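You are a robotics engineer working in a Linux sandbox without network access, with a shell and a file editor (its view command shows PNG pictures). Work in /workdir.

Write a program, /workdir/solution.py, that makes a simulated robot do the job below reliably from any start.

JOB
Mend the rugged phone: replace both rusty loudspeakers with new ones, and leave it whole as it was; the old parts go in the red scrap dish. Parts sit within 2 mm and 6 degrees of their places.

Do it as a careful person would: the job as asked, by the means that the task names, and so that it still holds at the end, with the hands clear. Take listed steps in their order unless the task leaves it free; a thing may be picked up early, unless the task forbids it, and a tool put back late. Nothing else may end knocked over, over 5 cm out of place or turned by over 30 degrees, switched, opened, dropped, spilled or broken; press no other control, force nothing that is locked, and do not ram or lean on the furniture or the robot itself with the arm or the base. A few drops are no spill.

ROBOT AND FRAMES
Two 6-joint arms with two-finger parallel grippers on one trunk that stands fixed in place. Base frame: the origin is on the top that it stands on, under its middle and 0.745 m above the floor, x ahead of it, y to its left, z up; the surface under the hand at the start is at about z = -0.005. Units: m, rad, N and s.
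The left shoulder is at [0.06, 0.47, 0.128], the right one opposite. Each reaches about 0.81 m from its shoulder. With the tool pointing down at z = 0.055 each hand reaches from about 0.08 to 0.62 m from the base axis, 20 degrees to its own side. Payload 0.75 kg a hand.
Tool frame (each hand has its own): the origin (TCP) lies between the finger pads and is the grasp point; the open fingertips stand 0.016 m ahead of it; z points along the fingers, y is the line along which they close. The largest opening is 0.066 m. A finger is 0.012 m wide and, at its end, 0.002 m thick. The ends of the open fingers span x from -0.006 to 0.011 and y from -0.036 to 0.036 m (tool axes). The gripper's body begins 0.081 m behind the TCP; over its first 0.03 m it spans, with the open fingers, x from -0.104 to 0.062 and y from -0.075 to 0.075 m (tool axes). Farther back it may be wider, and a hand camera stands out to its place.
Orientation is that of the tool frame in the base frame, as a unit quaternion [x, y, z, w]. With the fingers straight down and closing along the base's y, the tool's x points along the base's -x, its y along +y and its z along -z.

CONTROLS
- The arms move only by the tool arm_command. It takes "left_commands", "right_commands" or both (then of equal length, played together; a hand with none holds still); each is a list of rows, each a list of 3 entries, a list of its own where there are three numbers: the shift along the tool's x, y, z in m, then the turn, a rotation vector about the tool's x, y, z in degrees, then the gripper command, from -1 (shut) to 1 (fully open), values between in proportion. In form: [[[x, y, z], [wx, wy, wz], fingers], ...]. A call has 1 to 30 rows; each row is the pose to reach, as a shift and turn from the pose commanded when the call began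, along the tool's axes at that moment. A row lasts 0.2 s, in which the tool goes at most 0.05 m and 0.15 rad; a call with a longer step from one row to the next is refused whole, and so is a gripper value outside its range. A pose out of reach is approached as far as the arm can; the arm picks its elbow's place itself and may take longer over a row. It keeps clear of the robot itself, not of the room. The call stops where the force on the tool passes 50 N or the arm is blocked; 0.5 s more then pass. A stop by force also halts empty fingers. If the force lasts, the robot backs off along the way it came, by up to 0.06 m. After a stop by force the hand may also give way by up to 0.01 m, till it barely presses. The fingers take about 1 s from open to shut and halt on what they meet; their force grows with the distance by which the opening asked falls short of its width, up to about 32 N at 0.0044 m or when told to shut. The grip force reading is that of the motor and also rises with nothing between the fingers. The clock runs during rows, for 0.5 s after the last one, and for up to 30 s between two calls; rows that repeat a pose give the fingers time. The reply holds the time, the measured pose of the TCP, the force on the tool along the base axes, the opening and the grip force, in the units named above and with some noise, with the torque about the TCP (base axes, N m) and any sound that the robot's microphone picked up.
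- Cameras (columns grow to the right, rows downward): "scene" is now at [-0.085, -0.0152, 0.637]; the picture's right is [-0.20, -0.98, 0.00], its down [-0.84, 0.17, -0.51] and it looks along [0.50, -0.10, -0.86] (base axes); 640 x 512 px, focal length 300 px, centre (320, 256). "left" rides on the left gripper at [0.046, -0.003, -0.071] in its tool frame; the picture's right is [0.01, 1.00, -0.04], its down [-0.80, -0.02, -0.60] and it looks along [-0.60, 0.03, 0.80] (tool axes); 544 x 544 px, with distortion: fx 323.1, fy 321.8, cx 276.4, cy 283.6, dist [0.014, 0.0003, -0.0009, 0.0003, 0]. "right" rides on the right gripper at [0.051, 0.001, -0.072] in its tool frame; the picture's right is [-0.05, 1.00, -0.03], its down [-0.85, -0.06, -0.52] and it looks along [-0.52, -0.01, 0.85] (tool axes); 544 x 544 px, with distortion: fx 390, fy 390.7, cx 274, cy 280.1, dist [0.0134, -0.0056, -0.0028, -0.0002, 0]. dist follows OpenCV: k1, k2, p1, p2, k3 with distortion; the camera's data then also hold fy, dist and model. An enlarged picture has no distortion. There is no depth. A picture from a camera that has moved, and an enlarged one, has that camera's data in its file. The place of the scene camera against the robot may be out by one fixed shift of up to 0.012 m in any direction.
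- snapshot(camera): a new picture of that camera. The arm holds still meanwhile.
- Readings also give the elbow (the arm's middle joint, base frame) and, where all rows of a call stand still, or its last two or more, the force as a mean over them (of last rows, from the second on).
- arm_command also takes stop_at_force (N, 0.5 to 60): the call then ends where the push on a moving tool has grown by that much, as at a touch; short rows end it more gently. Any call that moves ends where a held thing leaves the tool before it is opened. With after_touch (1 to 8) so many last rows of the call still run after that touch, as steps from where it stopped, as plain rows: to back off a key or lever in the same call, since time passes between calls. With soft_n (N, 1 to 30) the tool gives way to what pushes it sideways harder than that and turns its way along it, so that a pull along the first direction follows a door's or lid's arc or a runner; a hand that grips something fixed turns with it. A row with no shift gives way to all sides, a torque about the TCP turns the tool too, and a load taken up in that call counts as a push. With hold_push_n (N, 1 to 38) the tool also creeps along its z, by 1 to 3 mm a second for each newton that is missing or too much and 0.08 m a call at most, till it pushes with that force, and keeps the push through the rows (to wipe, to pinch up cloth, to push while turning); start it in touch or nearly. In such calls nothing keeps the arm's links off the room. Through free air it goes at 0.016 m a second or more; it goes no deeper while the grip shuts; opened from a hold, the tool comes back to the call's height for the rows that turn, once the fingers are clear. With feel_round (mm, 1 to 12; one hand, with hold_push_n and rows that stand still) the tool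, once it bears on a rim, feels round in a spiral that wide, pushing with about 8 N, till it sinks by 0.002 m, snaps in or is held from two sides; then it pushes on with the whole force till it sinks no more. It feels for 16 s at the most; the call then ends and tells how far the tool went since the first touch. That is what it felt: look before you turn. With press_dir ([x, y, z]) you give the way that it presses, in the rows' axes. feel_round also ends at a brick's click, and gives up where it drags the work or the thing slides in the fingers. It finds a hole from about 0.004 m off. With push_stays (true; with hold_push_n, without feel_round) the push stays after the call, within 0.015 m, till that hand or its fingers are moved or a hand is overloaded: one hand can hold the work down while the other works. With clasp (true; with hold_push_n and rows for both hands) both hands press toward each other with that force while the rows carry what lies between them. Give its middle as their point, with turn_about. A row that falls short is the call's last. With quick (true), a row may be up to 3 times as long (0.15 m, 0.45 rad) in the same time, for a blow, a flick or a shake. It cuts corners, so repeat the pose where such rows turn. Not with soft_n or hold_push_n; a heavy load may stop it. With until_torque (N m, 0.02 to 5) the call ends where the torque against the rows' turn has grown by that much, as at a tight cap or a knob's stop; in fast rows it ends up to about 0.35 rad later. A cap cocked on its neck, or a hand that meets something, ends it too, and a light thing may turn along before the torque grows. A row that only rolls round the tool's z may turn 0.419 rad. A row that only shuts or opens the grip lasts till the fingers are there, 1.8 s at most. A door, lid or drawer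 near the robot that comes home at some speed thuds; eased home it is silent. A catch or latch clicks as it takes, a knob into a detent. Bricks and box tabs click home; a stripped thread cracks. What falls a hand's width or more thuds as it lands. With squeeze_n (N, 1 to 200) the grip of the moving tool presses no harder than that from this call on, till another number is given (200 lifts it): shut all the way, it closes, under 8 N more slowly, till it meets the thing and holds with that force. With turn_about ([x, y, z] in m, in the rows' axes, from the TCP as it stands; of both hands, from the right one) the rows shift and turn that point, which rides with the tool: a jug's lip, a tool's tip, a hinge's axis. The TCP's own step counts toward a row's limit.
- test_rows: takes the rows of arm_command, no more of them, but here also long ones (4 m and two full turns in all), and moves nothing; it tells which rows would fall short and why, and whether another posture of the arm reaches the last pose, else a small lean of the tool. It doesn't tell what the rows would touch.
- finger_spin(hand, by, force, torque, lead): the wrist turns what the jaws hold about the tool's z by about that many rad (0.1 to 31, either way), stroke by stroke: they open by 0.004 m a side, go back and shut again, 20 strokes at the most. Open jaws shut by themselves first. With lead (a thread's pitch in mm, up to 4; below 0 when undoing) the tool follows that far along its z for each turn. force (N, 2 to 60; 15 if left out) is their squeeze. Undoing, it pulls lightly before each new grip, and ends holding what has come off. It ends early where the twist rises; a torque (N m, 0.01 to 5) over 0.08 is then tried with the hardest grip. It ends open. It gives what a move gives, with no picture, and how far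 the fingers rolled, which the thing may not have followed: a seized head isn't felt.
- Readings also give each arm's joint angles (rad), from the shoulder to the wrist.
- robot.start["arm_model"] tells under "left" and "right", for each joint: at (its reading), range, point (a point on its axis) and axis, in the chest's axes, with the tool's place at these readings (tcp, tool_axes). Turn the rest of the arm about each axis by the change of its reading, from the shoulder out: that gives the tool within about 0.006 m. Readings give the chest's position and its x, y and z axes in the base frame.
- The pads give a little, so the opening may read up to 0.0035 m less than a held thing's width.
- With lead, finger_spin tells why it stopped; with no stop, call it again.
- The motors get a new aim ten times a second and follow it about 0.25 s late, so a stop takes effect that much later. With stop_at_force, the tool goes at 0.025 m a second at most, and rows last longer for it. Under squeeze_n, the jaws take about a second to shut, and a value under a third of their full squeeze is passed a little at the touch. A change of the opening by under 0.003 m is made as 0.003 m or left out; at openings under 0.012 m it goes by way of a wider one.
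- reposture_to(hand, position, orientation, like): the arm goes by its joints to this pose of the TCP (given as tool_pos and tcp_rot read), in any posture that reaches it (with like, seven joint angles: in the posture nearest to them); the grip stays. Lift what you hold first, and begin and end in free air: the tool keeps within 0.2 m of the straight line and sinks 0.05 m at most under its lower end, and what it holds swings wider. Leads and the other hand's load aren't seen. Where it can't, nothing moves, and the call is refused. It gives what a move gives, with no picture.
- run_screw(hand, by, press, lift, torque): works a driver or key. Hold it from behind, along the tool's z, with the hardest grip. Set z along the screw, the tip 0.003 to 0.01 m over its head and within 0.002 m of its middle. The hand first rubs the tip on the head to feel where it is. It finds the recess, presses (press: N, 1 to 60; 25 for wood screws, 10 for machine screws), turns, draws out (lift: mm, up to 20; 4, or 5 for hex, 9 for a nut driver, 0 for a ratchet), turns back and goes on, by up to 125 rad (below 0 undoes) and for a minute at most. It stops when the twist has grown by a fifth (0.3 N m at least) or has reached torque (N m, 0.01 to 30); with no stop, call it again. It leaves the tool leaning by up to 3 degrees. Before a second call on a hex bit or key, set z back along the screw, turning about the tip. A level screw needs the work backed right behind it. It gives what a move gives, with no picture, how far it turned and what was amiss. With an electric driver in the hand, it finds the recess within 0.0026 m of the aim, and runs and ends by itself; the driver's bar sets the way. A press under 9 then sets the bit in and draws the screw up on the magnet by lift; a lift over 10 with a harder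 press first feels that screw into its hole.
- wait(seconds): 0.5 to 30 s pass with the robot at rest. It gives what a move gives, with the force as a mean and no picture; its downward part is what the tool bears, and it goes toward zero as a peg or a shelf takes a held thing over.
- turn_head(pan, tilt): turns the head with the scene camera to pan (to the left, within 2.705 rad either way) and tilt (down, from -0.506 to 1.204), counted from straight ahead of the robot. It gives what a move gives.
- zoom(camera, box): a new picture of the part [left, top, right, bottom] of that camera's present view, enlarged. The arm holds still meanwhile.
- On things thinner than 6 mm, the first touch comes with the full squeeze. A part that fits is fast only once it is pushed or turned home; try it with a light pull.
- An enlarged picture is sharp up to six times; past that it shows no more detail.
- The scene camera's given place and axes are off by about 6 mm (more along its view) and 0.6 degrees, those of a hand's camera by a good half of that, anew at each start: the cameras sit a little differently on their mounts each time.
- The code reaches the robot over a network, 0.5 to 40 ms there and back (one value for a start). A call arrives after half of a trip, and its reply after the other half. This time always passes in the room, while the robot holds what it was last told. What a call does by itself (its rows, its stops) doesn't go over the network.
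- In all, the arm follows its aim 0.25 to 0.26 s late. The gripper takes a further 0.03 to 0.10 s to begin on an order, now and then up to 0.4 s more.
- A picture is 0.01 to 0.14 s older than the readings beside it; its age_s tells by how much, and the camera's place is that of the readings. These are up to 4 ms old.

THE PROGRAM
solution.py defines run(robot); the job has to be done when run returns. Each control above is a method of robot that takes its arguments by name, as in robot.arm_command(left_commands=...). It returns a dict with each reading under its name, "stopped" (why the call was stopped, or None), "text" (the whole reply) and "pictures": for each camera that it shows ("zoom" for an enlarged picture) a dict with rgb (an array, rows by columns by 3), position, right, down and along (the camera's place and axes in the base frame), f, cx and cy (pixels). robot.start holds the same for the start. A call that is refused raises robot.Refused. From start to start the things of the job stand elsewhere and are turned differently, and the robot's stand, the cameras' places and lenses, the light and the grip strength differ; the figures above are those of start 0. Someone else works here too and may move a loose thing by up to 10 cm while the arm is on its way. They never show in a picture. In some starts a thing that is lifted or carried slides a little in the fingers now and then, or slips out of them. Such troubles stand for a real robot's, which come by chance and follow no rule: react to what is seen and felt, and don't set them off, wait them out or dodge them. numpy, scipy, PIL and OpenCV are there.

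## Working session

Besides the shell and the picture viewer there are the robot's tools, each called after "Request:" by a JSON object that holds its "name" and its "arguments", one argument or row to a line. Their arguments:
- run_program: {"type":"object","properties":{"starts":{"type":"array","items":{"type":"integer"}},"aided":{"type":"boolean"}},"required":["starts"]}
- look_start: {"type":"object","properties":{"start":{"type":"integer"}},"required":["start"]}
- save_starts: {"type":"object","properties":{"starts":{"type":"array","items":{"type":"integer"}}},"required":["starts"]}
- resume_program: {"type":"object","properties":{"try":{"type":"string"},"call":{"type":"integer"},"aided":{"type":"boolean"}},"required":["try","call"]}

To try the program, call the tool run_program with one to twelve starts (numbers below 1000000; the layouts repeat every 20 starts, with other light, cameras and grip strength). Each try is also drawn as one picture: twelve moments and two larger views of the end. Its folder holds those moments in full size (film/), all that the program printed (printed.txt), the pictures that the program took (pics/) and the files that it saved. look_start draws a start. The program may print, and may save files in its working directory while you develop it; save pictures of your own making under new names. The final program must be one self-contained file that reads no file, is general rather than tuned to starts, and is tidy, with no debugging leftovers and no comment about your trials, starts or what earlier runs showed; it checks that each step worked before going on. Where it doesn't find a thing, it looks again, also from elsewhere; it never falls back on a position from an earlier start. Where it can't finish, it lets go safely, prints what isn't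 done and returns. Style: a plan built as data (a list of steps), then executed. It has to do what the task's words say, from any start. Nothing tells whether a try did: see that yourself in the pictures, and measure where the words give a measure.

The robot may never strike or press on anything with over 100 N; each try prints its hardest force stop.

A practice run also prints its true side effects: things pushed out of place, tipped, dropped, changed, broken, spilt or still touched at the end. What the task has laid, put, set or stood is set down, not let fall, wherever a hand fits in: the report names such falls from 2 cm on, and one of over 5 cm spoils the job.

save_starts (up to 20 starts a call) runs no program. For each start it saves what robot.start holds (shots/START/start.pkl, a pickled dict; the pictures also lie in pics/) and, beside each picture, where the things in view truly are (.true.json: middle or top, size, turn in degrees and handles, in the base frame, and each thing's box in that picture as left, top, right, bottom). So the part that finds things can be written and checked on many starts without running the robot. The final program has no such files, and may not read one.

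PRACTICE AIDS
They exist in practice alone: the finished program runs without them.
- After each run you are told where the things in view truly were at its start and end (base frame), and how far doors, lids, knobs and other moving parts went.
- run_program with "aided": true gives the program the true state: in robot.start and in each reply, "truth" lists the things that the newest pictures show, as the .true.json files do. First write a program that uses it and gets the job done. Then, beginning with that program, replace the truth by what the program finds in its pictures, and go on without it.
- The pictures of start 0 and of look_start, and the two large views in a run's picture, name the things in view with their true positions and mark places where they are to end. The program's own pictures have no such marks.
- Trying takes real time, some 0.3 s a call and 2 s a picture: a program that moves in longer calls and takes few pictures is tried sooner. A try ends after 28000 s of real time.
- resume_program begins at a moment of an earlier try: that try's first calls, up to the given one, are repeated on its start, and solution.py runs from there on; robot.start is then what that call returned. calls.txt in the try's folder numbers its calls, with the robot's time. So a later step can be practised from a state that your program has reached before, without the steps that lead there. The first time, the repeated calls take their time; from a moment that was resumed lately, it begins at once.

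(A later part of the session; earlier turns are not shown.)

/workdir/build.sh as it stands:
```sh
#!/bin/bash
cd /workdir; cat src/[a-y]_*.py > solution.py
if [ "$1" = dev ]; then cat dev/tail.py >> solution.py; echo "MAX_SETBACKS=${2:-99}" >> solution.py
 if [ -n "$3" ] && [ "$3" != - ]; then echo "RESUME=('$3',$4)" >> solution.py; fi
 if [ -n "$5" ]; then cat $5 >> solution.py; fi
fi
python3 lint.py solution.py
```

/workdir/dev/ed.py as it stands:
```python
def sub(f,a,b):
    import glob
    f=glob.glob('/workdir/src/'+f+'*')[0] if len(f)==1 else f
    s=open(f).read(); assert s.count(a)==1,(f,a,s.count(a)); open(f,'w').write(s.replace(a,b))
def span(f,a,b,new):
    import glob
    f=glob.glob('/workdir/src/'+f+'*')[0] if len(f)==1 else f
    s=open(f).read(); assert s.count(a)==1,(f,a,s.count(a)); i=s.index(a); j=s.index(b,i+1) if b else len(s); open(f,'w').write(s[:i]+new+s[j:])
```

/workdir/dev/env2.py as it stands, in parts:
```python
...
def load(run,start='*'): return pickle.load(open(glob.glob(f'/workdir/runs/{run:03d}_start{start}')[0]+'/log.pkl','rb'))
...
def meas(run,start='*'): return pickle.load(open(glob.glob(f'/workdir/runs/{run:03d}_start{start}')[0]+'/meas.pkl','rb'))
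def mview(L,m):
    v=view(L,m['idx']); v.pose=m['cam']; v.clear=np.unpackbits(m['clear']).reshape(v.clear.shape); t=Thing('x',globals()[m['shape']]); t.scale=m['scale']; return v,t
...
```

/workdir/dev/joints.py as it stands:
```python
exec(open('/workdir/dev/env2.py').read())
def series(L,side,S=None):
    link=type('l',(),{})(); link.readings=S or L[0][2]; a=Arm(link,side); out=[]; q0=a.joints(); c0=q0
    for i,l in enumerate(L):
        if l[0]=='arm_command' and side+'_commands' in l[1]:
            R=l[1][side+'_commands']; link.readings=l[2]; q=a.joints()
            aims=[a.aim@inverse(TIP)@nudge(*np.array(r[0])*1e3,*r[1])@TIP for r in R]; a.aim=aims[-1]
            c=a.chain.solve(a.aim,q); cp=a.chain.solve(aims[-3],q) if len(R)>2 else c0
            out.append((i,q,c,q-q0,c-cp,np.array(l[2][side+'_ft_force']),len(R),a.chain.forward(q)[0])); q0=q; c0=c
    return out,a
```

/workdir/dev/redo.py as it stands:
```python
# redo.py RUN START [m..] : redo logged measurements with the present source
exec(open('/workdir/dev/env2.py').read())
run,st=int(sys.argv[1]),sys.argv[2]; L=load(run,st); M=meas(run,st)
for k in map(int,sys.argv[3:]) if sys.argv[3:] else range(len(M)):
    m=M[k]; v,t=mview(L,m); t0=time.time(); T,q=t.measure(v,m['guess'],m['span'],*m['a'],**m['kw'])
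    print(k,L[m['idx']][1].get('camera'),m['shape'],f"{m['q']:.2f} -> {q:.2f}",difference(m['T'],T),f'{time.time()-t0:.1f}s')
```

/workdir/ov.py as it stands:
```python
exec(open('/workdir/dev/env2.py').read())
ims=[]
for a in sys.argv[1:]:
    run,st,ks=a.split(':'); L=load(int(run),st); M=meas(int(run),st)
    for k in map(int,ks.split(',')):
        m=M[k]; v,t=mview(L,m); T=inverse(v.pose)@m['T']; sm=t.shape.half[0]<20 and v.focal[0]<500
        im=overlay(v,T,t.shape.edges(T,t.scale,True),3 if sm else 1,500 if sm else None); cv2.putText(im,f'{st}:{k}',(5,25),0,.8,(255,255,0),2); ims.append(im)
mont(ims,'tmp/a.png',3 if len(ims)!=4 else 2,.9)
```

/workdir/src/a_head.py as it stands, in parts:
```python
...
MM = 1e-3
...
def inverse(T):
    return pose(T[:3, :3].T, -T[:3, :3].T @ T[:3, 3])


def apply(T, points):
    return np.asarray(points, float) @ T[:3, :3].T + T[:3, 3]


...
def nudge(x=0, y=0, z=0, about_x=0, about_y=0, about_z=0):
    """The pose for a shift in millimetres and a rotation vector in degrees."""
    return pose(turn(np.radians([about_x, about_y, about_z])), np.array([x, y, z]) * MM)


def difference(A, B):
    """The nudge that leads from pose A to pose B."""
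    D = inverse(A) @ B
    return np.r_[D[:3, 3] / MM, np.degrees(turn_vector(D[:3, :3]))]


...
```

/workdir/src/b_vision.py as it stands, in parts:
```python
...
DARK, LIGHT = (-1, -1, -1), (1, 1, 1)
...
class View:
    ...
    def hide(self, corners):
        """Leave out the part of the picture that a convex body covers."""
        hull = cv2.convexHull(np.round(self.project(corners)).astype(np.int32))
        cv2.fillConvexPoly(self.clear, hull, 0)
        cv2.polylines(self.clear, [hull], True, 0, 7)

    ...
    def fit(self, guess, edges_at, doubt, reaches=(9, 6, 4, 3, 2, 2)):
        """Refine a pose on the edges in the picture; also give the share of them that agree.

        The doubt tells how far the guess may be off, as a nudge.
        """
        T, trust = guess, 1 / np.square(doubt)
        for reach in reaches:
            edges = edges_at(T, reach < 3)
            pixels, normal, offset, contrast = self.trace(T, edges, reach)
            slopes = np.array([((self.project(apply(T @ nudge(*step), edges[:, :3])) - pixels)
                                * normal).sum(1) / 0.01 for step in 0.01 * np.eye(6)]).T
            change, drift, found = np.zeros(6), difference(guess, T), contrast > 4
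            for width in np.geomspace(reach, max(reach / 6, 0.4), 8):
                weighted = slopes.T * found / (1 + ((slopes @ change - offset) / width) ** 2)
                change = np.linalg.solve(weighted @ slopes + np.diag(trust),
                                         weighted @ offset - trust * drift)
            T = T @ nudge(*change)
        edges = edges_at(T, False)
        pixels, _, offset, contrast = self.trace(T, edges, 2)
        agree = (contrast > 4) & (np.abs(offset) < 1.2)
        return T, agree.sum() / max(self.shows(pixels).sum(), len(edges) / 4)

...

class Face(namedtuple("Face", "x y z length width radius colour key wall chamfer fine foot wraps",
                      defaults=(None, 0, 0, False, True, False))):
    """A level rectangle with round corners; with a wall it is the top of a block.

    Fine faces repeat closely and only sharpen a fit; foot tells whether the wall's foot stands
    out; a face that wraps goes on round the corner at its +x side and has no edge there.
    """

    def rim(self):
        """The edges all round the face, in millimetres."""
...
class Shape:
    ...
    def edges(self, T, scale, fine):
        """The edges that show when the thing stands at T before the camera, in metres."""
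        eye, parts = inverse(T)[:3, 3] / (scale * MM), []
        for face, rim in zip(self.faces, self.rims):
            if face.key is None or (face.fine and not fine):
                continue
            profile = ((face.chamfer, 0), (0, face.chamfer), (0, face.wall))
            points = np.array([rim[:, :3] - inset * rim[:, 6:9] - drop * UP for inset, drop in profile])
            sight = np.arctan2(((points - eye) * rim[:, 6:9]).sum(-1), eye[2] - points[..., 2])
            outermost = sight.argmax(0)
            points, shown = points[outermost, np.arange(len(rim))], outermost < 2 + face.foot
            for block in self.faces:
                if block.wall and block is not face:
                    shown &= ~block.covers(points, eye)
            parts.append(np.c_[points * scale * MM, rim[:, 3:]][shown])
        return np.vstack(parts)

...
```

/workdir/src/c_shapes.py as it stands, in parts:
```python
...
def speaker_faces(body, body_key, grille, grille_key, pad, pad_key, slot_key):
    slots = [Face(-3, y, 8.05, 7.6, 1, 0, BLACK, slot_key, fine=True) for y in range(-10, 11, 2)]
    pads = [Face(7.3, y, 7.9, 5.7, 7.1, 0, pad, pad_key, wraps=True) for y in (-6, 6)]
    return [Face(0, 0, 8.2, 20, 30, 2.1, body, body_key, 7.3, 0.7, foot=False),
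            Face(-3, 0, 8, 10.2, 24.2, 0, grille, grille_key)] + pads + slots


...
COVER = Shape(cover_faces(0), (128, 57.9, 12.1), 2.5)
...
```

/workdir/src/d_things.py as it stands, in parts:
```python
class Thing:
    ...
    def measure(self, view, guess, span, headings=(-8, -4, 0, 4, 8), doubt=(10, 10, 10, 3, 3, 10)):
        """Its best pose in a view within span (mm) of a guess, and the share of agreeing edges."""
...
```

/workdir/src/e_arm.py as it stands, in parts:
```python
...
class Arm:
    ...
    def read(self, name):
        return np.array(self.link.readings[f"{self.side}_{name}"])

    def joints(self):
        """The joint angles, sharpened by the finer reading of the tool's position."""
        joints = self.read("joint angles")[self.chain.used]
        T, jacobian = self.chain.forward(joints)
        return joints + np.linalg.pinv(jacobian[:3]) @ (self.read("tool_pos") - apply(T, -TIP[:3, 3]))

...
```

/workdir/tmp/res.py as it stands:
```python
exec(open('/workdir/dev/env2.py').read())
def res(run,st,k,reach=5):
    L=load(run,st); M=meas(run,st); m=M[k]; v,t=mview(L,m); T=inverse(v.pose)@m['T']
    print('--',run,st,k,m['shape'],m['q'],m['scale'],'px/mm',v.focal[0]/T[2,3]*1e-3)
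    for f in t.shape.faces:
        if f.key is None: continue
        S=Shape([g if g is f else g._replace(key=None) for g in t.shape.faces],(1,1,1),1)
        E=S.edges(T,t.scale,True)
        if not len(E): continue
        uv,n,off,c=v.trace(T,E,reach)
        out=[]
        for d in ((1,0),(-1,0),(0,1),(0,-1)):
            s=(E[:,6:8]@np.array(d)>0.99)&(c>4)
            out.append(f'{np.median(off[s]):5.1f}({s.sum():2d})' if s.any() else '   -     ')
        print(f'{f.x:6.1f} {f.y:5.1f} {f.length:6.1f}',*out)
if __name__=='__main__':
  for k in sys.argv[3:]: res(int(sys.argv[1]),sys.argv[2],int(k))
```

```bash
cd /workdir && python3 - <<'E'
exec(open('dev/ed.py').read())
sub('c',"Face(-3, y, 8.05, 7.6, 1, 0,","Face(-3, y, 8.2, 7.5, 1, 0,")
sub('c',"Face(7.3, y, 7.9, 5.7, 7.1,","Face(7.2, y, 8.05, 5.7, 7.1,")
sub('c',"Face(0, 0, 8.2, 20, 30, 2.1, body, body_key, 7.3, 0.7,","Face(0, 0, 8, 19.9, 29.9, 2.5, body, body_key, 7.5, 0.25,")
sub('c',"Face(-3, 0, 8, 10.2, 24.2,","Face(-3, 0, 8.2, 10, 24.1,")
E
python3 dev/redo.py 29 20 4 5 6 7 8 9 22 23 24 25 26 27 37 38 39 40 41 42 43 48; python3 dev/redo.py 29 3 24 25 26 36 40; python3 -c "
import pickle
for s in (20,3): print({k:v[0] for k,v in pickle.load(open(f'/workdir/runs/029_start{s}/states.pkl','rb')).items() if k!='start'})"; ./build.sh dev 1 029_start20 157
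```

```text
4 scene NEW 0.93 -> 0.93 [-0.24 -0.97  1.71 -0.13 -0.05  0.11] 0.1s
5 scene NEW 0.91 -> 0.90 [-0.72 -3.17  5.65 -0.71 -0.14 -0.04] 0.1s
6 scene NEW 0.93 -> 0.93 [-0.27 -1.15  2.02 -0.19 -0.07  0.07] 0.1s
7 scene NEW 0.78 -> 0.80 [ 0.02  1.51 -2.77  0.02 -0.1  -0.46] 0.1s
8 scene NEW 0.98 -> 0.98 [-2.55 -3.48 10.21 -1.98 -0.05 -0.17] 0.1s
9 scene NEW 0.93 -> 0.98 [-1.24 -1.9   5.21 -0.7  -0.4  -0.04] 0.1s
22 left RUSTY 0.91 -> 0.97 [ 0.02 -0.   -0.06 -0.04 -0.29  0.06] 0.1s
23 left RUSTY 0.94 -> 0.93 [ 0.07 -0.02 -0.12 -0.14  0.72  0.06] 0.1s
24 left RUSTY 0.94 -> 0.93 [ 0.04 -0.01 -0.13 -0.07  0.11  0.03] 0.1s
25 left RUSTY 0.94 -> 0.93 [ 0.04 -0.01 -0.15 -0.04  0.22 -0.01] 0.1s
26 left RUSTY 0.87 -> 0.95 [-0.07 -0.03 -0.13 -0.27  0.04  0.03] 0.1s
27 left RUSTY 0.74 -> 0.95 [-0.02 -0.06 -0.09 -0.37 -0.68 -0.08] 0.1s
37 right RUSTY 0.90 -> 1.00 [-0.01  0.01  0.15  0.36 -1.85 -0.27] 0.1s
38 right RUSTY 0.91 -> 0.97 [ 0.01  0.04 -0.02  0.32 -0.82 -0.06] 0.1s
39 right RUSTY 0.82 -> 0.90 [ 0.11  0.01 -0.12  0.1  -0.32  0.02] 0.1s
40 right RUSTY 0.85 -> 0.86 [ 0.16  0.04 -0.13  0.28 -0.3   0.03] 0.1s
41 right RUSTY 0.88 -> 0.86 [-0.01 -0.   -0.02 -0.06 -0.07 -0.01] 0.1s
42 right RUSTY 0.83 -> 0.89 [ 0.09 -0.04 -0.14 -0.32  0.09  0.02] 0.1s
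43 right RUSTY 0.74 -> 0.79 [ 0.18  0.02 -0.14  0.14 -0.38 -0.04] 0.1s
48 scene RUSTY 0.24 -> 1.00 [ 26.82 -21.73  10.55   0.4    0.35   0.17] 0.1s
24 left RUSTY 0.91 -> 0.97 [ 0.03 -0.03 -0.02 -0.06 -0.14 -0.08] 0.1s
25 left RUSTY 0.74 -> 0.67 [ 0.07 -0.01 -0.1  -0.05 -0.11 -0.01] 0.1s
26 left RUSTY 0.67 -> 0.80 [ 0.14  0.03 -0.19  0.23 -0.24  0.01] 0.1s
36 right RUSTY 0.83 -> 0.85 [-0.    0.15 -0.25  1.06 -5.59 -0.11] 0.1s
40 scene RUSTY 0.38 -> 1.00 [ 9.95 -3.43  5.1  -0.43  0.03 -1.76] 0.1s
{0: ('get_ready', ()), 15: ('open_phone', ()), 53: ('open_phone', ()), 56: ('scrap', (1,)), 96: ('scrap', (1,)), 104: ('scrap', (2,)), 157: ('scrap', (2,)), 175: ('scrap', (2,))}
{0: ('get_ready', ()), 15: ('open_phone', ()), 54: ('open_phone', ()), 59: ('scrap', (1,)), 93: ('scrap', (1,)), 137: ('scrap', (1,)), 155: ('scrap', (1,))}
```

Request:
{"name": "resume_program", "arguments": {
  "try": "029_start20",
  "call": 157,
  "aided": true
}}

```text
start 20: the program ran to its end; ended at 312 s after 202 calls; force stops 0; side effects: mend cover is still touched; picture: runs/030_start20/film.png
truly, at the start (base frame, m): clamped rugged phone middle [0.229, 0.09, 0.017], turned -114.0 degrees; new loudspeaker middle [0.225, -0.119, 0.011], turned -96.0 degrees; new loudspeaker middle [0.142, -0.109, 0.011], turned -79.0 degrees; phone back cover middle [0.229, 0.09, 0.032], turned -114.0 degrees; red scrap dish top [0.138, -0.189, 0.004], turned -99.0 degrees; rugged phone leaflet middle [0.449, 0.006, 0.125], turned -88.0 degrees; phone job board middle [0.198, 0.017, 0.001], turned -91.0 degrees; red scrap dish middle [0.138, -0.189, 0.008], turned -99.0 degrees
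truly, at the end (base frame, m): clamped rugged phone middle [0.229, 0.09, 0.017], turned -114.0 degrees; rugged phone battery middle [0.234, 0.102, 0.029], turned -114.0 degrees; new loudspeaker middle [0.248, 0.133, 0.03], turned -114.0 degrees; new loudspeaker middle [0.22, 0.07, 0.03], turned 66.0 degrees; phone back cover middle [0.23, 0.087, 0.053], turned -115.0 degrees; rusty loudspeaker middle [0.141, -0.174, 0.008], turned -100.0 degrees; rusty loudspeaker middle [0.136, -0.206, 0.008], turned 80.0 degrees; red scrap dish top [0.138, -0.189, 0.004], turned -99.0 degrees; phone job board middle [0.199, 0.016, 0.001], turned -91.0 degrees; rugged phone leaflet middle [0.449, 0.006, 0.125], turned -88.0 degrees; red scrap dish middle [0.138, -0.189, 0.008], turned -99.0 degrees; lead box middle [0.068, -0.657, 0.034], turned -37.0 degrees; wrapped phone middle [0.202, -0.758, 0.003], turned -10.0 degrees; teal mailer left inner wall middle [0.008, -0.732, -0.004], turned to 0.0 degrees (shut 90.0, open 0.0); teal mailer left lid wing middle [0.176, -0.813, -0.004], turned to 0.0 degrees (shut 90.0, open 0.0); teal mailer left back ear middle [0.09, -0.803, -0.004], turned to 0.0 degrees (shut 90.0, open 0.0)
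truly, parts that move: teal mailer left inner wall turns from 90 (shut) to 0 (open) degrees: 0 at the start, 0 to 0 on the way, 0 at the end; teal mailer left lid wing turns from 90 (shut) to 0 (open) degrees: 0 at the start, 0 to 0 on the way, 0 at the end; teal mailer left back ear turns from 90 (shut) to 0 (open) degrees: 0 at the start, 0 to 0 on the way, 0 at the end; teal mailer left wall top turns from 90 (shut) to 0 (open) degrees: 0 at the start, 0 to 0 on the way, 0 at the end
Trying again to put the cover back: the phone is not where it was.
aborted
```

```bash
cd /workdir && ./tr 30 20 | grep -v 'scene \(OPEN\|DISH\)\|[A-Z] 0.[0-4]\|\(left\|right\) [A-Z]* 1.0' | head -120
```

```text
157 == scrap 2
163 m2 scene RUSTY 1.0 [-3.5 -5.9 13.7 -0.5 -0.3 -0.1]
164 m3 scene RUSTY 1.0 [-5.9 -5.2 9.1 0.4 0.3 1.1]
164 == fit_speaker 0
167 m5 scene NEW 0.9 [-2.2 -8.7 15.8 -0.2 -0.1 0 ]
167 - pick_up left new loudspeaker 
171 m6 left NEW 0.91 [-7.6 -0.8 5.3 -0.2 -0.7 0.3]
175 settle 0 [1.3 0.3 -0.3] [ 0.2 0.2 0 ]
179 settle 2 [0.3 0.2 0.3] [0.2 0.4 -0.1]
181 grasp w 0.0291 of 30.2 hold [0.1 0.1 -0.5 0.3 0.3 -0.1] lean 24 q [ 1.2 0.8 1.1 0.2 0.9 -0.6]
186 m12 left OPEN_PHONE 0.92 [0.3 -5. -2.5 -0.5 -0.5 -0.1]
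186 - insert left 4.5
188 m13 left NEW 0.91 [0 0 0 0 0.2 -0.1]
188 m14 left OPEN_PHONE 0.94 [0.2 0.5 0.2 0.1 -0.1 0.1]
201 settle 12 [0.1 0.6 -0.4] [-0.2 0 0 ]
202 m16 left OPEN_PHONE 0.94 [0 0.1 -0.1 0 0 0 ]
214 settle 12 [0.4 -0.2 0.3] [0.1 0.1 0 ]
215 m18 left OPEN_PHONE 0.92 [0 0 0.1 0 0 -0.1]
220 lower 49.0/2 47.9/4 46.3/2 46.3/6 46.3/6
221 m19 left NEW 0.8 [-0.1 0 0 -0.1 0.2 0 ]
221 m20 left OPEN_PHONE 0.9 [0 0 0.1 0 0 0.1]
221 seat_error [0.7 0 0 -0.1 0 -0.2]
223 - press_home left new loudspeaker 18
228 settle 2 [-0.5 -0.3 0.7] [-0.1 0 0.5]
229 m21 left OPEN_PHONE 0.93 [0.2 -0.2 -0.1 0 0.1 0 ]
233 lower 53.1/1 52.1/6 51.9/8
237 press 51.7/13 51.7/16 51.6/18 51.6/20
241 m22 left OPEN_PHONE 0.93 [0.1 -0.1 -0.4 0.1 0 0 ]
241 m23 left NEW 0.69 [0.1 -0.1 0 -0.2 -0.2 -0.3]
241 seat_error [0.1 -0.1 0 -0.2 -0.2 -0.3]
241 == fit_speaker 0
246 m25 scene NEW 0.88 [3. -0.5 10.8 -0.5 0.5 0.3]
246 seat_error [-1.2 0 0 0 0 0 ]
246 == fit_speaker 1
249 m27 scene NEW 0.88 [5.4 -5.2 12.2 -0.6 0.5 0.1]
250 m28 scene NEW 0.98 [-3.8 -5.6 16.2 -0.4 -0.4 -0.1]
250 - pick_up left new loudspeaker 
253 m29 left NEW 0.93 [-6.5 5.1 3.1 1.3 0 0.7]
256 m30 left NEW 0.93 [0.4 0.1 0.1 0.3 0.2 0.2]
258 settle 1 [0.2 1. 0.4] [0.1 0.2 -0.3]
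259 m31 left NEW 0.89 [0.3 0 -0.2 0 0.1 0 ]
263 settle 3 [0 -0.1 -0.4] [0 0.1 0.1]
264 m32 left NEW 0.87 [0.4 0 0.1 0 0 -0.1]
265 grasp w 0.0291 of 30.2 hold [0.4 0 0.3 -0.1 0.1 0 ] lean 16 q [ 1.4 0.7 1.2 0 1. 0.1]
267 m33 left NEW 0.83 [0.5 0.1 -0.2 -0.2 -0.3 -0.1]
271 m34 left NEW 0.94 [0 0 0 0 -0.1 0 ]
271 m35 left OPEN_PHONE 0.93 [-3.7 -1.1 -0.7 -0.1 0.6 0.8]
271 - insert left 4.5
273 m36 left NEW 0.91 [0 0 0 0 0 -0.1]
273 m37 left OPEN_PHONE 0.93 [0.1 0.1 0.1 0 0.1 0 ]
276 settle 2 [0.1 0 0.8] [-0.1 -0.2 0 ]
277 m38 left NEW 0.94 [0 0 0 0 0.1 0 ]
277 m39 left OPEN_PHONE 0.88 [0.4 0.2 -0.1 0.1 0 0 ]
283 settle 6 [-0.3 -0.2 -0.7] [-0.2 0.3 0.3]
284 m40 left NEW 0.89 [0.1 0 0 0.1 -0.7 0 ]
284 m41 left OPEN_PHONE 0.93 [0 0.1 0.1 0 -0.1 0.1]
296 settle 12 [-0.5 0.2 -0.3] [-0.3 0.1 -0.1]
297 m42 left NEW 0.94 [-0.1 0 0 0 0.6 0 ]
297 m43 left OPEN_PHONE 0.88 [0.2 -0.2 0 -0.1 -0.1 0 ]
301 lower 49.3/2 48.3/3 47.6/4 47.7/7
302 m44 left NEW 0.8 [0 0 0 -0.1 -0.2 0 ]
302 m45 left OPEN_PHONE 0.92 [-0.1 0.2 0.2 0 0 -0.1]
302 seat_error [0.4 0.2 0.1 -0.1 0.5 0.1]
304 - press_home left new loudspeaker 18
309 settle 2 [0 1. 0.6] [0.1 -0.3 -0.2]
310 m46 left OPEN_PHONE 0.95 [-0.6 -0.3 -0.3 0 0.1 0.1]
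315 lower 54.7/2 53.0/3 52.8/5 52.6/10
318 press 52.5/13 52.4/16 52.4/20
322 m47 left OPEN_PHONE 0.95 [0.2 0.2 -0.3 0 -0.1 0 ]
322 m48 left NEW 0.71 [0 -0.2 -0.1 -0.1 -0.8 0 ]
322 seat_error [0 -0.2 -0.1 -0.1 -0.8 0 ]
322 == fit_speaker 1
327 m50 scene NEW 0.85 [5. -4.6 11.4 -0.5 0.5 -0.1]
328 m51 scene NEW 0.88 [-6.6 4.5 9.3 0.4 -0.2 -0.8]
328 seat_error [-0.2 -0.2 0 0 0 0 ]
328 == close_phone
331 m53 scene COVER 1.0 [-0.7 0.8 -1.3 -0.1 0 0 ]
331 - pick_up left cover 
337 settle 0 [-0.1 -0.7 0.8] [-0.1 -0.1 -0.4]
340 settle 1 [0.6 0.1 0 ] [0 0.1 0.1]
342 grasp w 0.0573 of 58.3 hold [0.1 0.1 0.2 0.1 0.1 0 ] lean 0 q [ 0.1 -0.2 2.6 0 0.8 -1.2]
348 m60 left OPEN_PHONE 0.58 [-2.8 -3. 8.3 0.1 1.9 0.6]
348 SETBACK the phone is not where it was
350 == close_phone
359 m63 left OPEN_PHONE 0.58 [-2.9 -3.2 8.1 0 1.9 0.6]
359 SETBACK the phone is not where it was
359 ['<module>', 'run', 'run', 'close_phone', 'hover', 'locate', '_s']
```

```bash
cd /workdir; python3 ov.py 30:20:60,59,23,44
```

```text
(no output)
```

View /workdir/tmp/a.png

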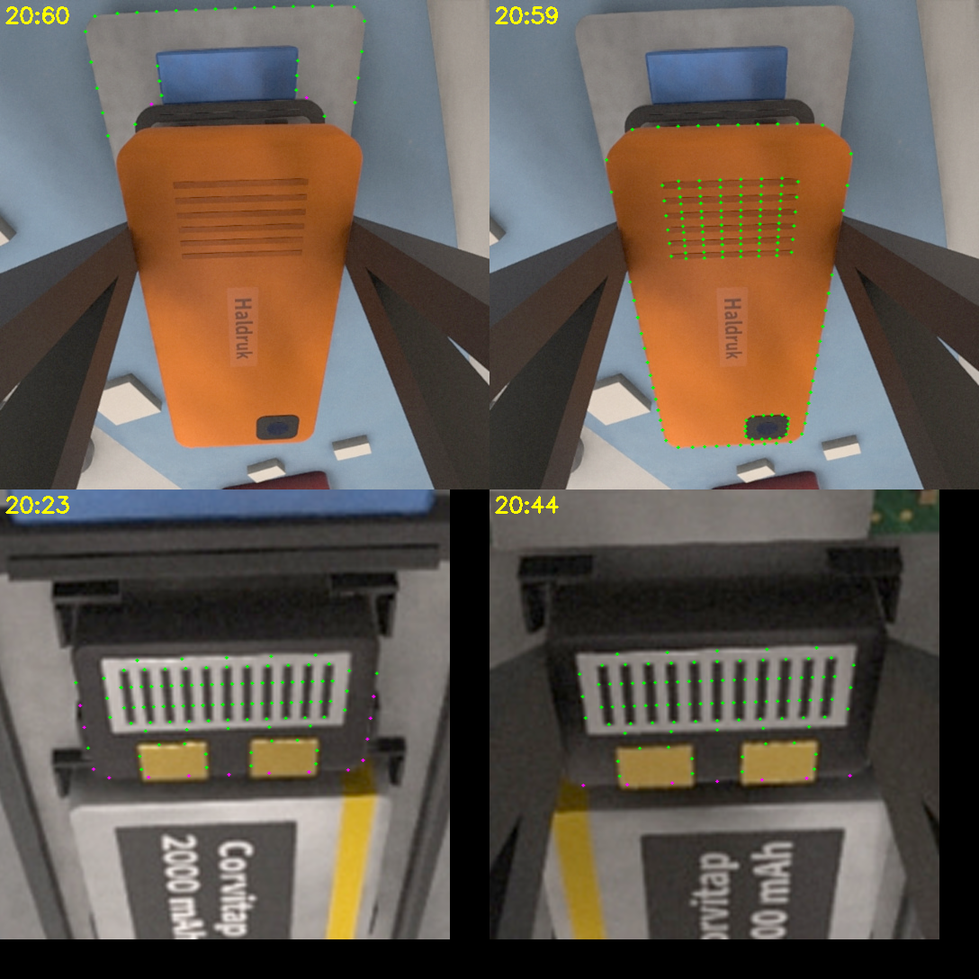

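```bash
cd /workdir && python3 - <<'E'
exec(open('dev/ed.py').read())
span('b','class Face(','    def rim','''class Face(namedtuple("Face", "x y z length width radius colour key wall chamfer near fine wraps",
                      defaults=(None, 0, 0, "foot", False, False))):
    """A level rectangle with round corners; with a wall it is the top of a block.

    near: which edge stands out on a wall that faces the camera ("foot", "crease" or None).
    fine: it repeats closely, so it only serves to sharpen a fit.
    wraps: it goes on round the corner at its +x side, and has no edge there.
    """

''')
span('b','            outermost = sight.argmax(0)','            for block in','''            facing = sight.argmax(0) == 2
            crease = facing & (sight[2] - sight[1] > 0.015) & (face.near == "crease")
            shown = ~facing | crease | (face.near == "foot")
            points = np.where(crease[:, None], points[:2].mean(0), points[sight.argmax(0), range(len(rim))])
''')
sub('b',"            parts.append(np.c_[points * scale * MM, rim[:, 3:]][shown])","""            keys = np.where(crease[:, None], LIGHT, face.key)
            parts.append(np.c_[points * scale * MM, rim[:, 3:9], keys][shown])""")
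sub('b',"len(edges) / 4)","min(len(edges) / 2, 28))")
sub('c',"0.25, foot=False","0.25, near=None")
s=open('src/c_shapes.py').read().replace('foot=False','near="crease"'); open('src/c_shapes.py','w').write(s)
E
cat > tmp/t5.py <<'E'
exec(open('/workdir/dev/joints.py').read())
for run,st,ks in ((26,20,(18,19)),(30,20,(12,14,20,21,22))):
    L=load(run,st); M=meas(run,st)
    for k in ks:
        m=M[k]; v,t=mview(L,m); T0,q0=t.measure(v,m['T'],10)
        v.hide(apply(inverse(v.pose)@T0@nudge(z=30),COVER.block*MM*[1,1.15,1])); v.clear[300:]=0
        T,q=t.measure(v,T0@nudge(2,-2,2,.5,.5,1),10); print(k,round(q0,2),round(q,2),difference(T0@nudge(z=25),T@nudge(z=25)))
L=load(29,20)[:158]+load(30,20)[158:]
o,a=series(L,'left'); np.set_printoptions(formatter={'float':lambda x:f'{x:5.1f}'})
for i,q,c,dq,dc,F,n,T in o:
    if 188<i<221 or 284<i<297: print(f'{i:3d} ahead',(c-q)*1e3,'moved',np.clip(dq*1e3,-99,99),T[:3,3]*1e3)
E
python3 tmp/t5.py; python3 tmp/res.py 30 20 12 14 22 | grep -A2 '^--'
```

```text
18 0.96 0.68 [ 0.61  0.4  -0.95 -0.    0.85  0.31]
19 0.95 0.79 [ 0.31  0.52 -0.51  0.01  0.45  0.42]
12 0.9 0.85 [ 0.05  0.08 -1.21 -0.07  1.08  0.03]
14 0.92 0.85 [ 0.01  0.13 -0.97 -0.02  0.84  0.09]
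20 0.91 0.92 [-0.01  0.12 -0.4   0.01  0.33  0.09]
21 0.91 0.85 [ 0.03 -0.05 -1.06 -0.1   0.91 -0.08]
22 0.88 0.81 [ 0.08  0.08 -1.64 -0.01  1.4   0.02]
189 ahead [  4.8 -10.7   4.9   5.0  -1.0  -5.5] moved [ -0.6   9.6  12.2  15.8 -27.4 -18.0] [250.3 137.8  34.5]
190 ahead [  2.6 -22.4   0.5   6.3   1.5  -4.0] moved [  0.6   0.5   0.1   3.2  -7.1  -8.0] [251.2 136.6  34.5]
191 ahead [  3.5 -22.4   0.9   1.0   4.2   0.4] moved [ -0.6   0.3   0.0   1.8  -0.2  -2.0] [251.3 136.5  34.5]
192 ahead [  2.5 -21.9  -1.3  -0.4   6.5   4.7] moved [  0.6  -0.1   1.7   0.3  -0.0  -2.0] [250.7 136.8  34.1]
193 ahead [  3.3 -22.1  -4.0  -0.8   4.7   7.9] moved [  0.0   0.0   0.0   0.0   0.0   0.0] [250.7 136.8  34.1]
194 ahead [  3.5 -23.0  -3.9  -2.8   2.2   7.8] moved [ -0.3   1.2  -0.5   2.0   3.6  -0.0] [250.0 136.9  33.9]
195 ahead [  2.6 -26.6  -4.1  -2.0  -3.7   6.8] moved [  0.5  -0.5   0.3  -1.9   3.5   0.0] [249.3 137.4  33.9]
196 ahead [  2.7 -26.8  -4.2  -2.1   0.4   8.7] moved [  0.4  -0.3   0.0  -1.9  -6.8   0.0] [250.6 136.9  33.9]
197 ahead [  4.2 -27.7  -4.1   7.4  -0.0   3.2] moved [ -0.9   0.7  -0.2  -9.3   3.4   7.0] [250.9 138.6  33.0]
198 ahead [  3.1 -16.1 -15.4   5.0   6.2   6.8] moved [  0.1  -0.1  -1.6   4.0   3.3   2.0] [250.3 138.0  33.8]
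199 ahead [  2.7 -25.2  -5.2   9.7  -2.7  -5.6] moved [  0.1  -0.1  -1.0  -0.2   0.7   0.0] [250.4 137.8  34.1]
200 ahead [  3.4 -25.4  -2.1   8.7  -1.3  -4.4] moved [  0.0   0.0   0.0   0.0   0.0   0.0] [250.4 137.8  34.1]
201 ahead [  3.1 -25.4  -1.9  10.2  -1.4  -6.6] moved [  0.0   0.0   0.0   0.0   0.0   0.0] [250.4 137.8  34.1]
203 ahead [  3.3 -22.6   1.2   8.5  -5.1  -7.4] moved [ -0.4   0.4  -0.2   1.9  -1.4  -2.0] [250.7 137.4  34.1]
204 ahead [  2.9 -21.2  -2.7   7.4   4.5  -6.4] moved [  0.5  -0.6   3.1   1.4  -6.6  -1.0] [251.0 137.3  33.6]
205 ahead [ 11.1 -10.5 -16.6  -6.4   3.9  12.8] moved [  0.6   0.3  -3.6  -0.9   9.2   0.0] [250.0 137.3  34.4]
206 ahead [  2.7 -19.8  -4.4   4.7   1.5   3.8] moved [  1.6  -0.2  -2.5  -3.8  -5.5  -0.0] [251.4 136.2  34.9]
207 ahead [  0.4 -20.1  -3.7  -1.4   8.5  10.2] moved [  0.2  -0.2   2.1  -0.1  -1.6   1.0] [251.1 136.5  34.4]
208 ahead [  0.2 -19.9  -6.5  -0.1   8.7   9.1] moved [  0.0   0.0   0.0   0.0   0.0   0.0] [251.1 136.5  34.4]
209 ahead [  0.6 -20.2  -6.3  -1.5   7.8  11.3] moved [ -0.2   0.3  -0.4   0.0   2.0   0.0] [250.9 136.7  34.4]
210 ahead [  0.3 -19.9  -6.5  -1.3   8.9  11.8] moved [  0.0   0.0   0.0   0.0   0.0   0.0] [250.9 136.7  34.4]
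211 ahead [  0.1 -19.6  -6.9  -1.2  10.3  12.7] moved [  0.1  -0.1   0.1  -0.0  -0.3  -0.0] [250.9 136.7  34.4]
212 ahead [  0.0 -20.5  -6.8   6.3   1.7   1.0] moved [  0.5   0.4   0.4  -8.8   8.5  14.0] [249.6 138.7  33.5]
213 ahead [  0.4  -9.2 -11.4   7.1   3.4   0.5] moved [ -0.2   0.5  -7.1   0.1   5.0  -0.0] [250.5 137.3  35.2]
214 ahead [  0.9 -10.4  -3.4   5.8   1.8   3.6] moved [ -0.3   2.8  -2.1  -0.1   0.4   0.0] [250.9 137.0  34.7]
216 ahead [  3.2 -11.6   3.7   2.9   0.2  -0.3] moved [ -0.2   2.0   6.3   6.7 -10.3  -9.0] [250.7 137.1  32.8]
217 ahead [  3.0 -12.0   5.8   3.0  -5.9   2.4] moved [  0.3   3.4  -0.2   2.2   1.8  -5.0] [250.0 137.1  31.7]
218 ahead [  3.8 -13.2   7.0   1.7  -7.3   2.0] moved [ -0.7   4.4   0.7   3.6  -2.9  -3.0] [250.0 137.0  30.1]
219 ahead [  3.7  -9.7   7.6   0.8  -9.0   2.6] moved [  0.1  -0.2   1.0   3.2  -2.5  -4.0] [250.0 136.5  30.1]
220 ahead [  3.7  -6.8   9.4   3.1 -13.0  -0.7] moved [  0.0   0.0   0.0   0.0   0.0   0.0] [250.0 136.5  30.1]
285 ahead [ -0.4 -36.7   5.7  -2.1  -2.4   9.4] moved [  0.5  -1.7   6.5  -4.8  -6.6   4.0] [227.4  77.5  33.7]
286 ahead [ -4.1 -37.4  -0.6   1.5  -0.2   4.4] moved [ -4.4  -1.6  -1.0   4.3  -0.9  -0.0] [228.4  77.4  34.4]
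287 ahead [  9.6 -35.7   4.9  -1.7  -1.8   5.8] moved [ -0.1  -3.7   3.4   2.9  -2.6   0.0] [227.8  77.5  35.0]
288 ahead [  1.0 -25.8  -2.4   1.2   1.3  -1.3] moved [  1.7   0.4   0.5   2.4  -4.9  -2.0] [226.9  76.3  34.4]
289 ahead [ -0.9 -36.6  -9.5  -6.3  -0.1   8.6] moved [ -0.4  -0.1  -0.6  -0.2   6.6  -2.0] [226.8  77.5  34.9]
290 ahead [ -2.1 -26.5  -4.5  -1.9   4.9   7.8] moved [  0.6   0.3   0.9  -3.6  -8.5   4.0] [227.7  76.2  34.3]
291 ahead [ -1.0 -38.6  -9.0  -1.7  -1.7   4.0] moved [ -0.3   0.3  -2.2   1.8  10.6   0.0] [227.0  77.6  35.1]
292 ahead [ -1.9 -28.1  -2.5   1.9   6.3   2.8] moved [  0.5  -0.7   0.9  -4.9 -11.5   0.0] [228.4  75.7  34.8]
293 ahead [ -1.3 -28.6  -1.8   4.5   9.9   5.0] moved [  0.1   0.1  -0.2   0.0  -0.2   0.0] [228.4  75.6  34.8]
294 ahead [ -0.6 -27.8  -2.8  -1.2   2.7   5.8] moved [ -0.7  -0.3   0.2   6.7   9.4   0.0] [226.8  77.3  35.1]
295 ahead [ -1.4 -29.2  -0.8  -4.8  -2.0   1.7] moved [  0.0   0.5  -0.9   0.1   0.6  -0.0] [226.8  77.2  35.1]
296 ahead [ -1.4 -28.3  -2.5  -5.4  -0.5   1.7] moved [  0.0   0.0   0.0   0.0   0.0   0.0] [226.8  77.2  35.1]
-- 30 20 12 OPEN_PHONE 0.9152542372881356 1.006908462867012 px/mm 2.266787006958181
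   0.0   0.0  176.0    -       -0.3( 5)  -0.1(14)  -0.1(12)
 -70.7   0.0   14.0  -0.0( 8)  -1.2( 8)   0.4( 3)   0.1( 3)
--
-- 30 20 14 OPEN_PHONE 0.9398496240601504 1.006908462867012 px/mm 2.374510672825317
   0.0   0.0  176.0    -        0.8(12)   0.0( 9)  -0.1( 9)
 -70.7   0.0   14.0  -0.1( 8)  -0.5( 8)   0.5( 3)   0.1( 3)
--
-- 30 20 22 OPEN_PHONE 0.9326424870466321 1.006908462867012 px/mm 2.3170262543008353
   0.0   0.0  176.0    -        0.7(12)  -0.1(21)  -0.1(21)
 -70.7   0.0   14.0  -0.5( 8)  -3.2( 8)   0.3( 3)   0.1( 3)
```

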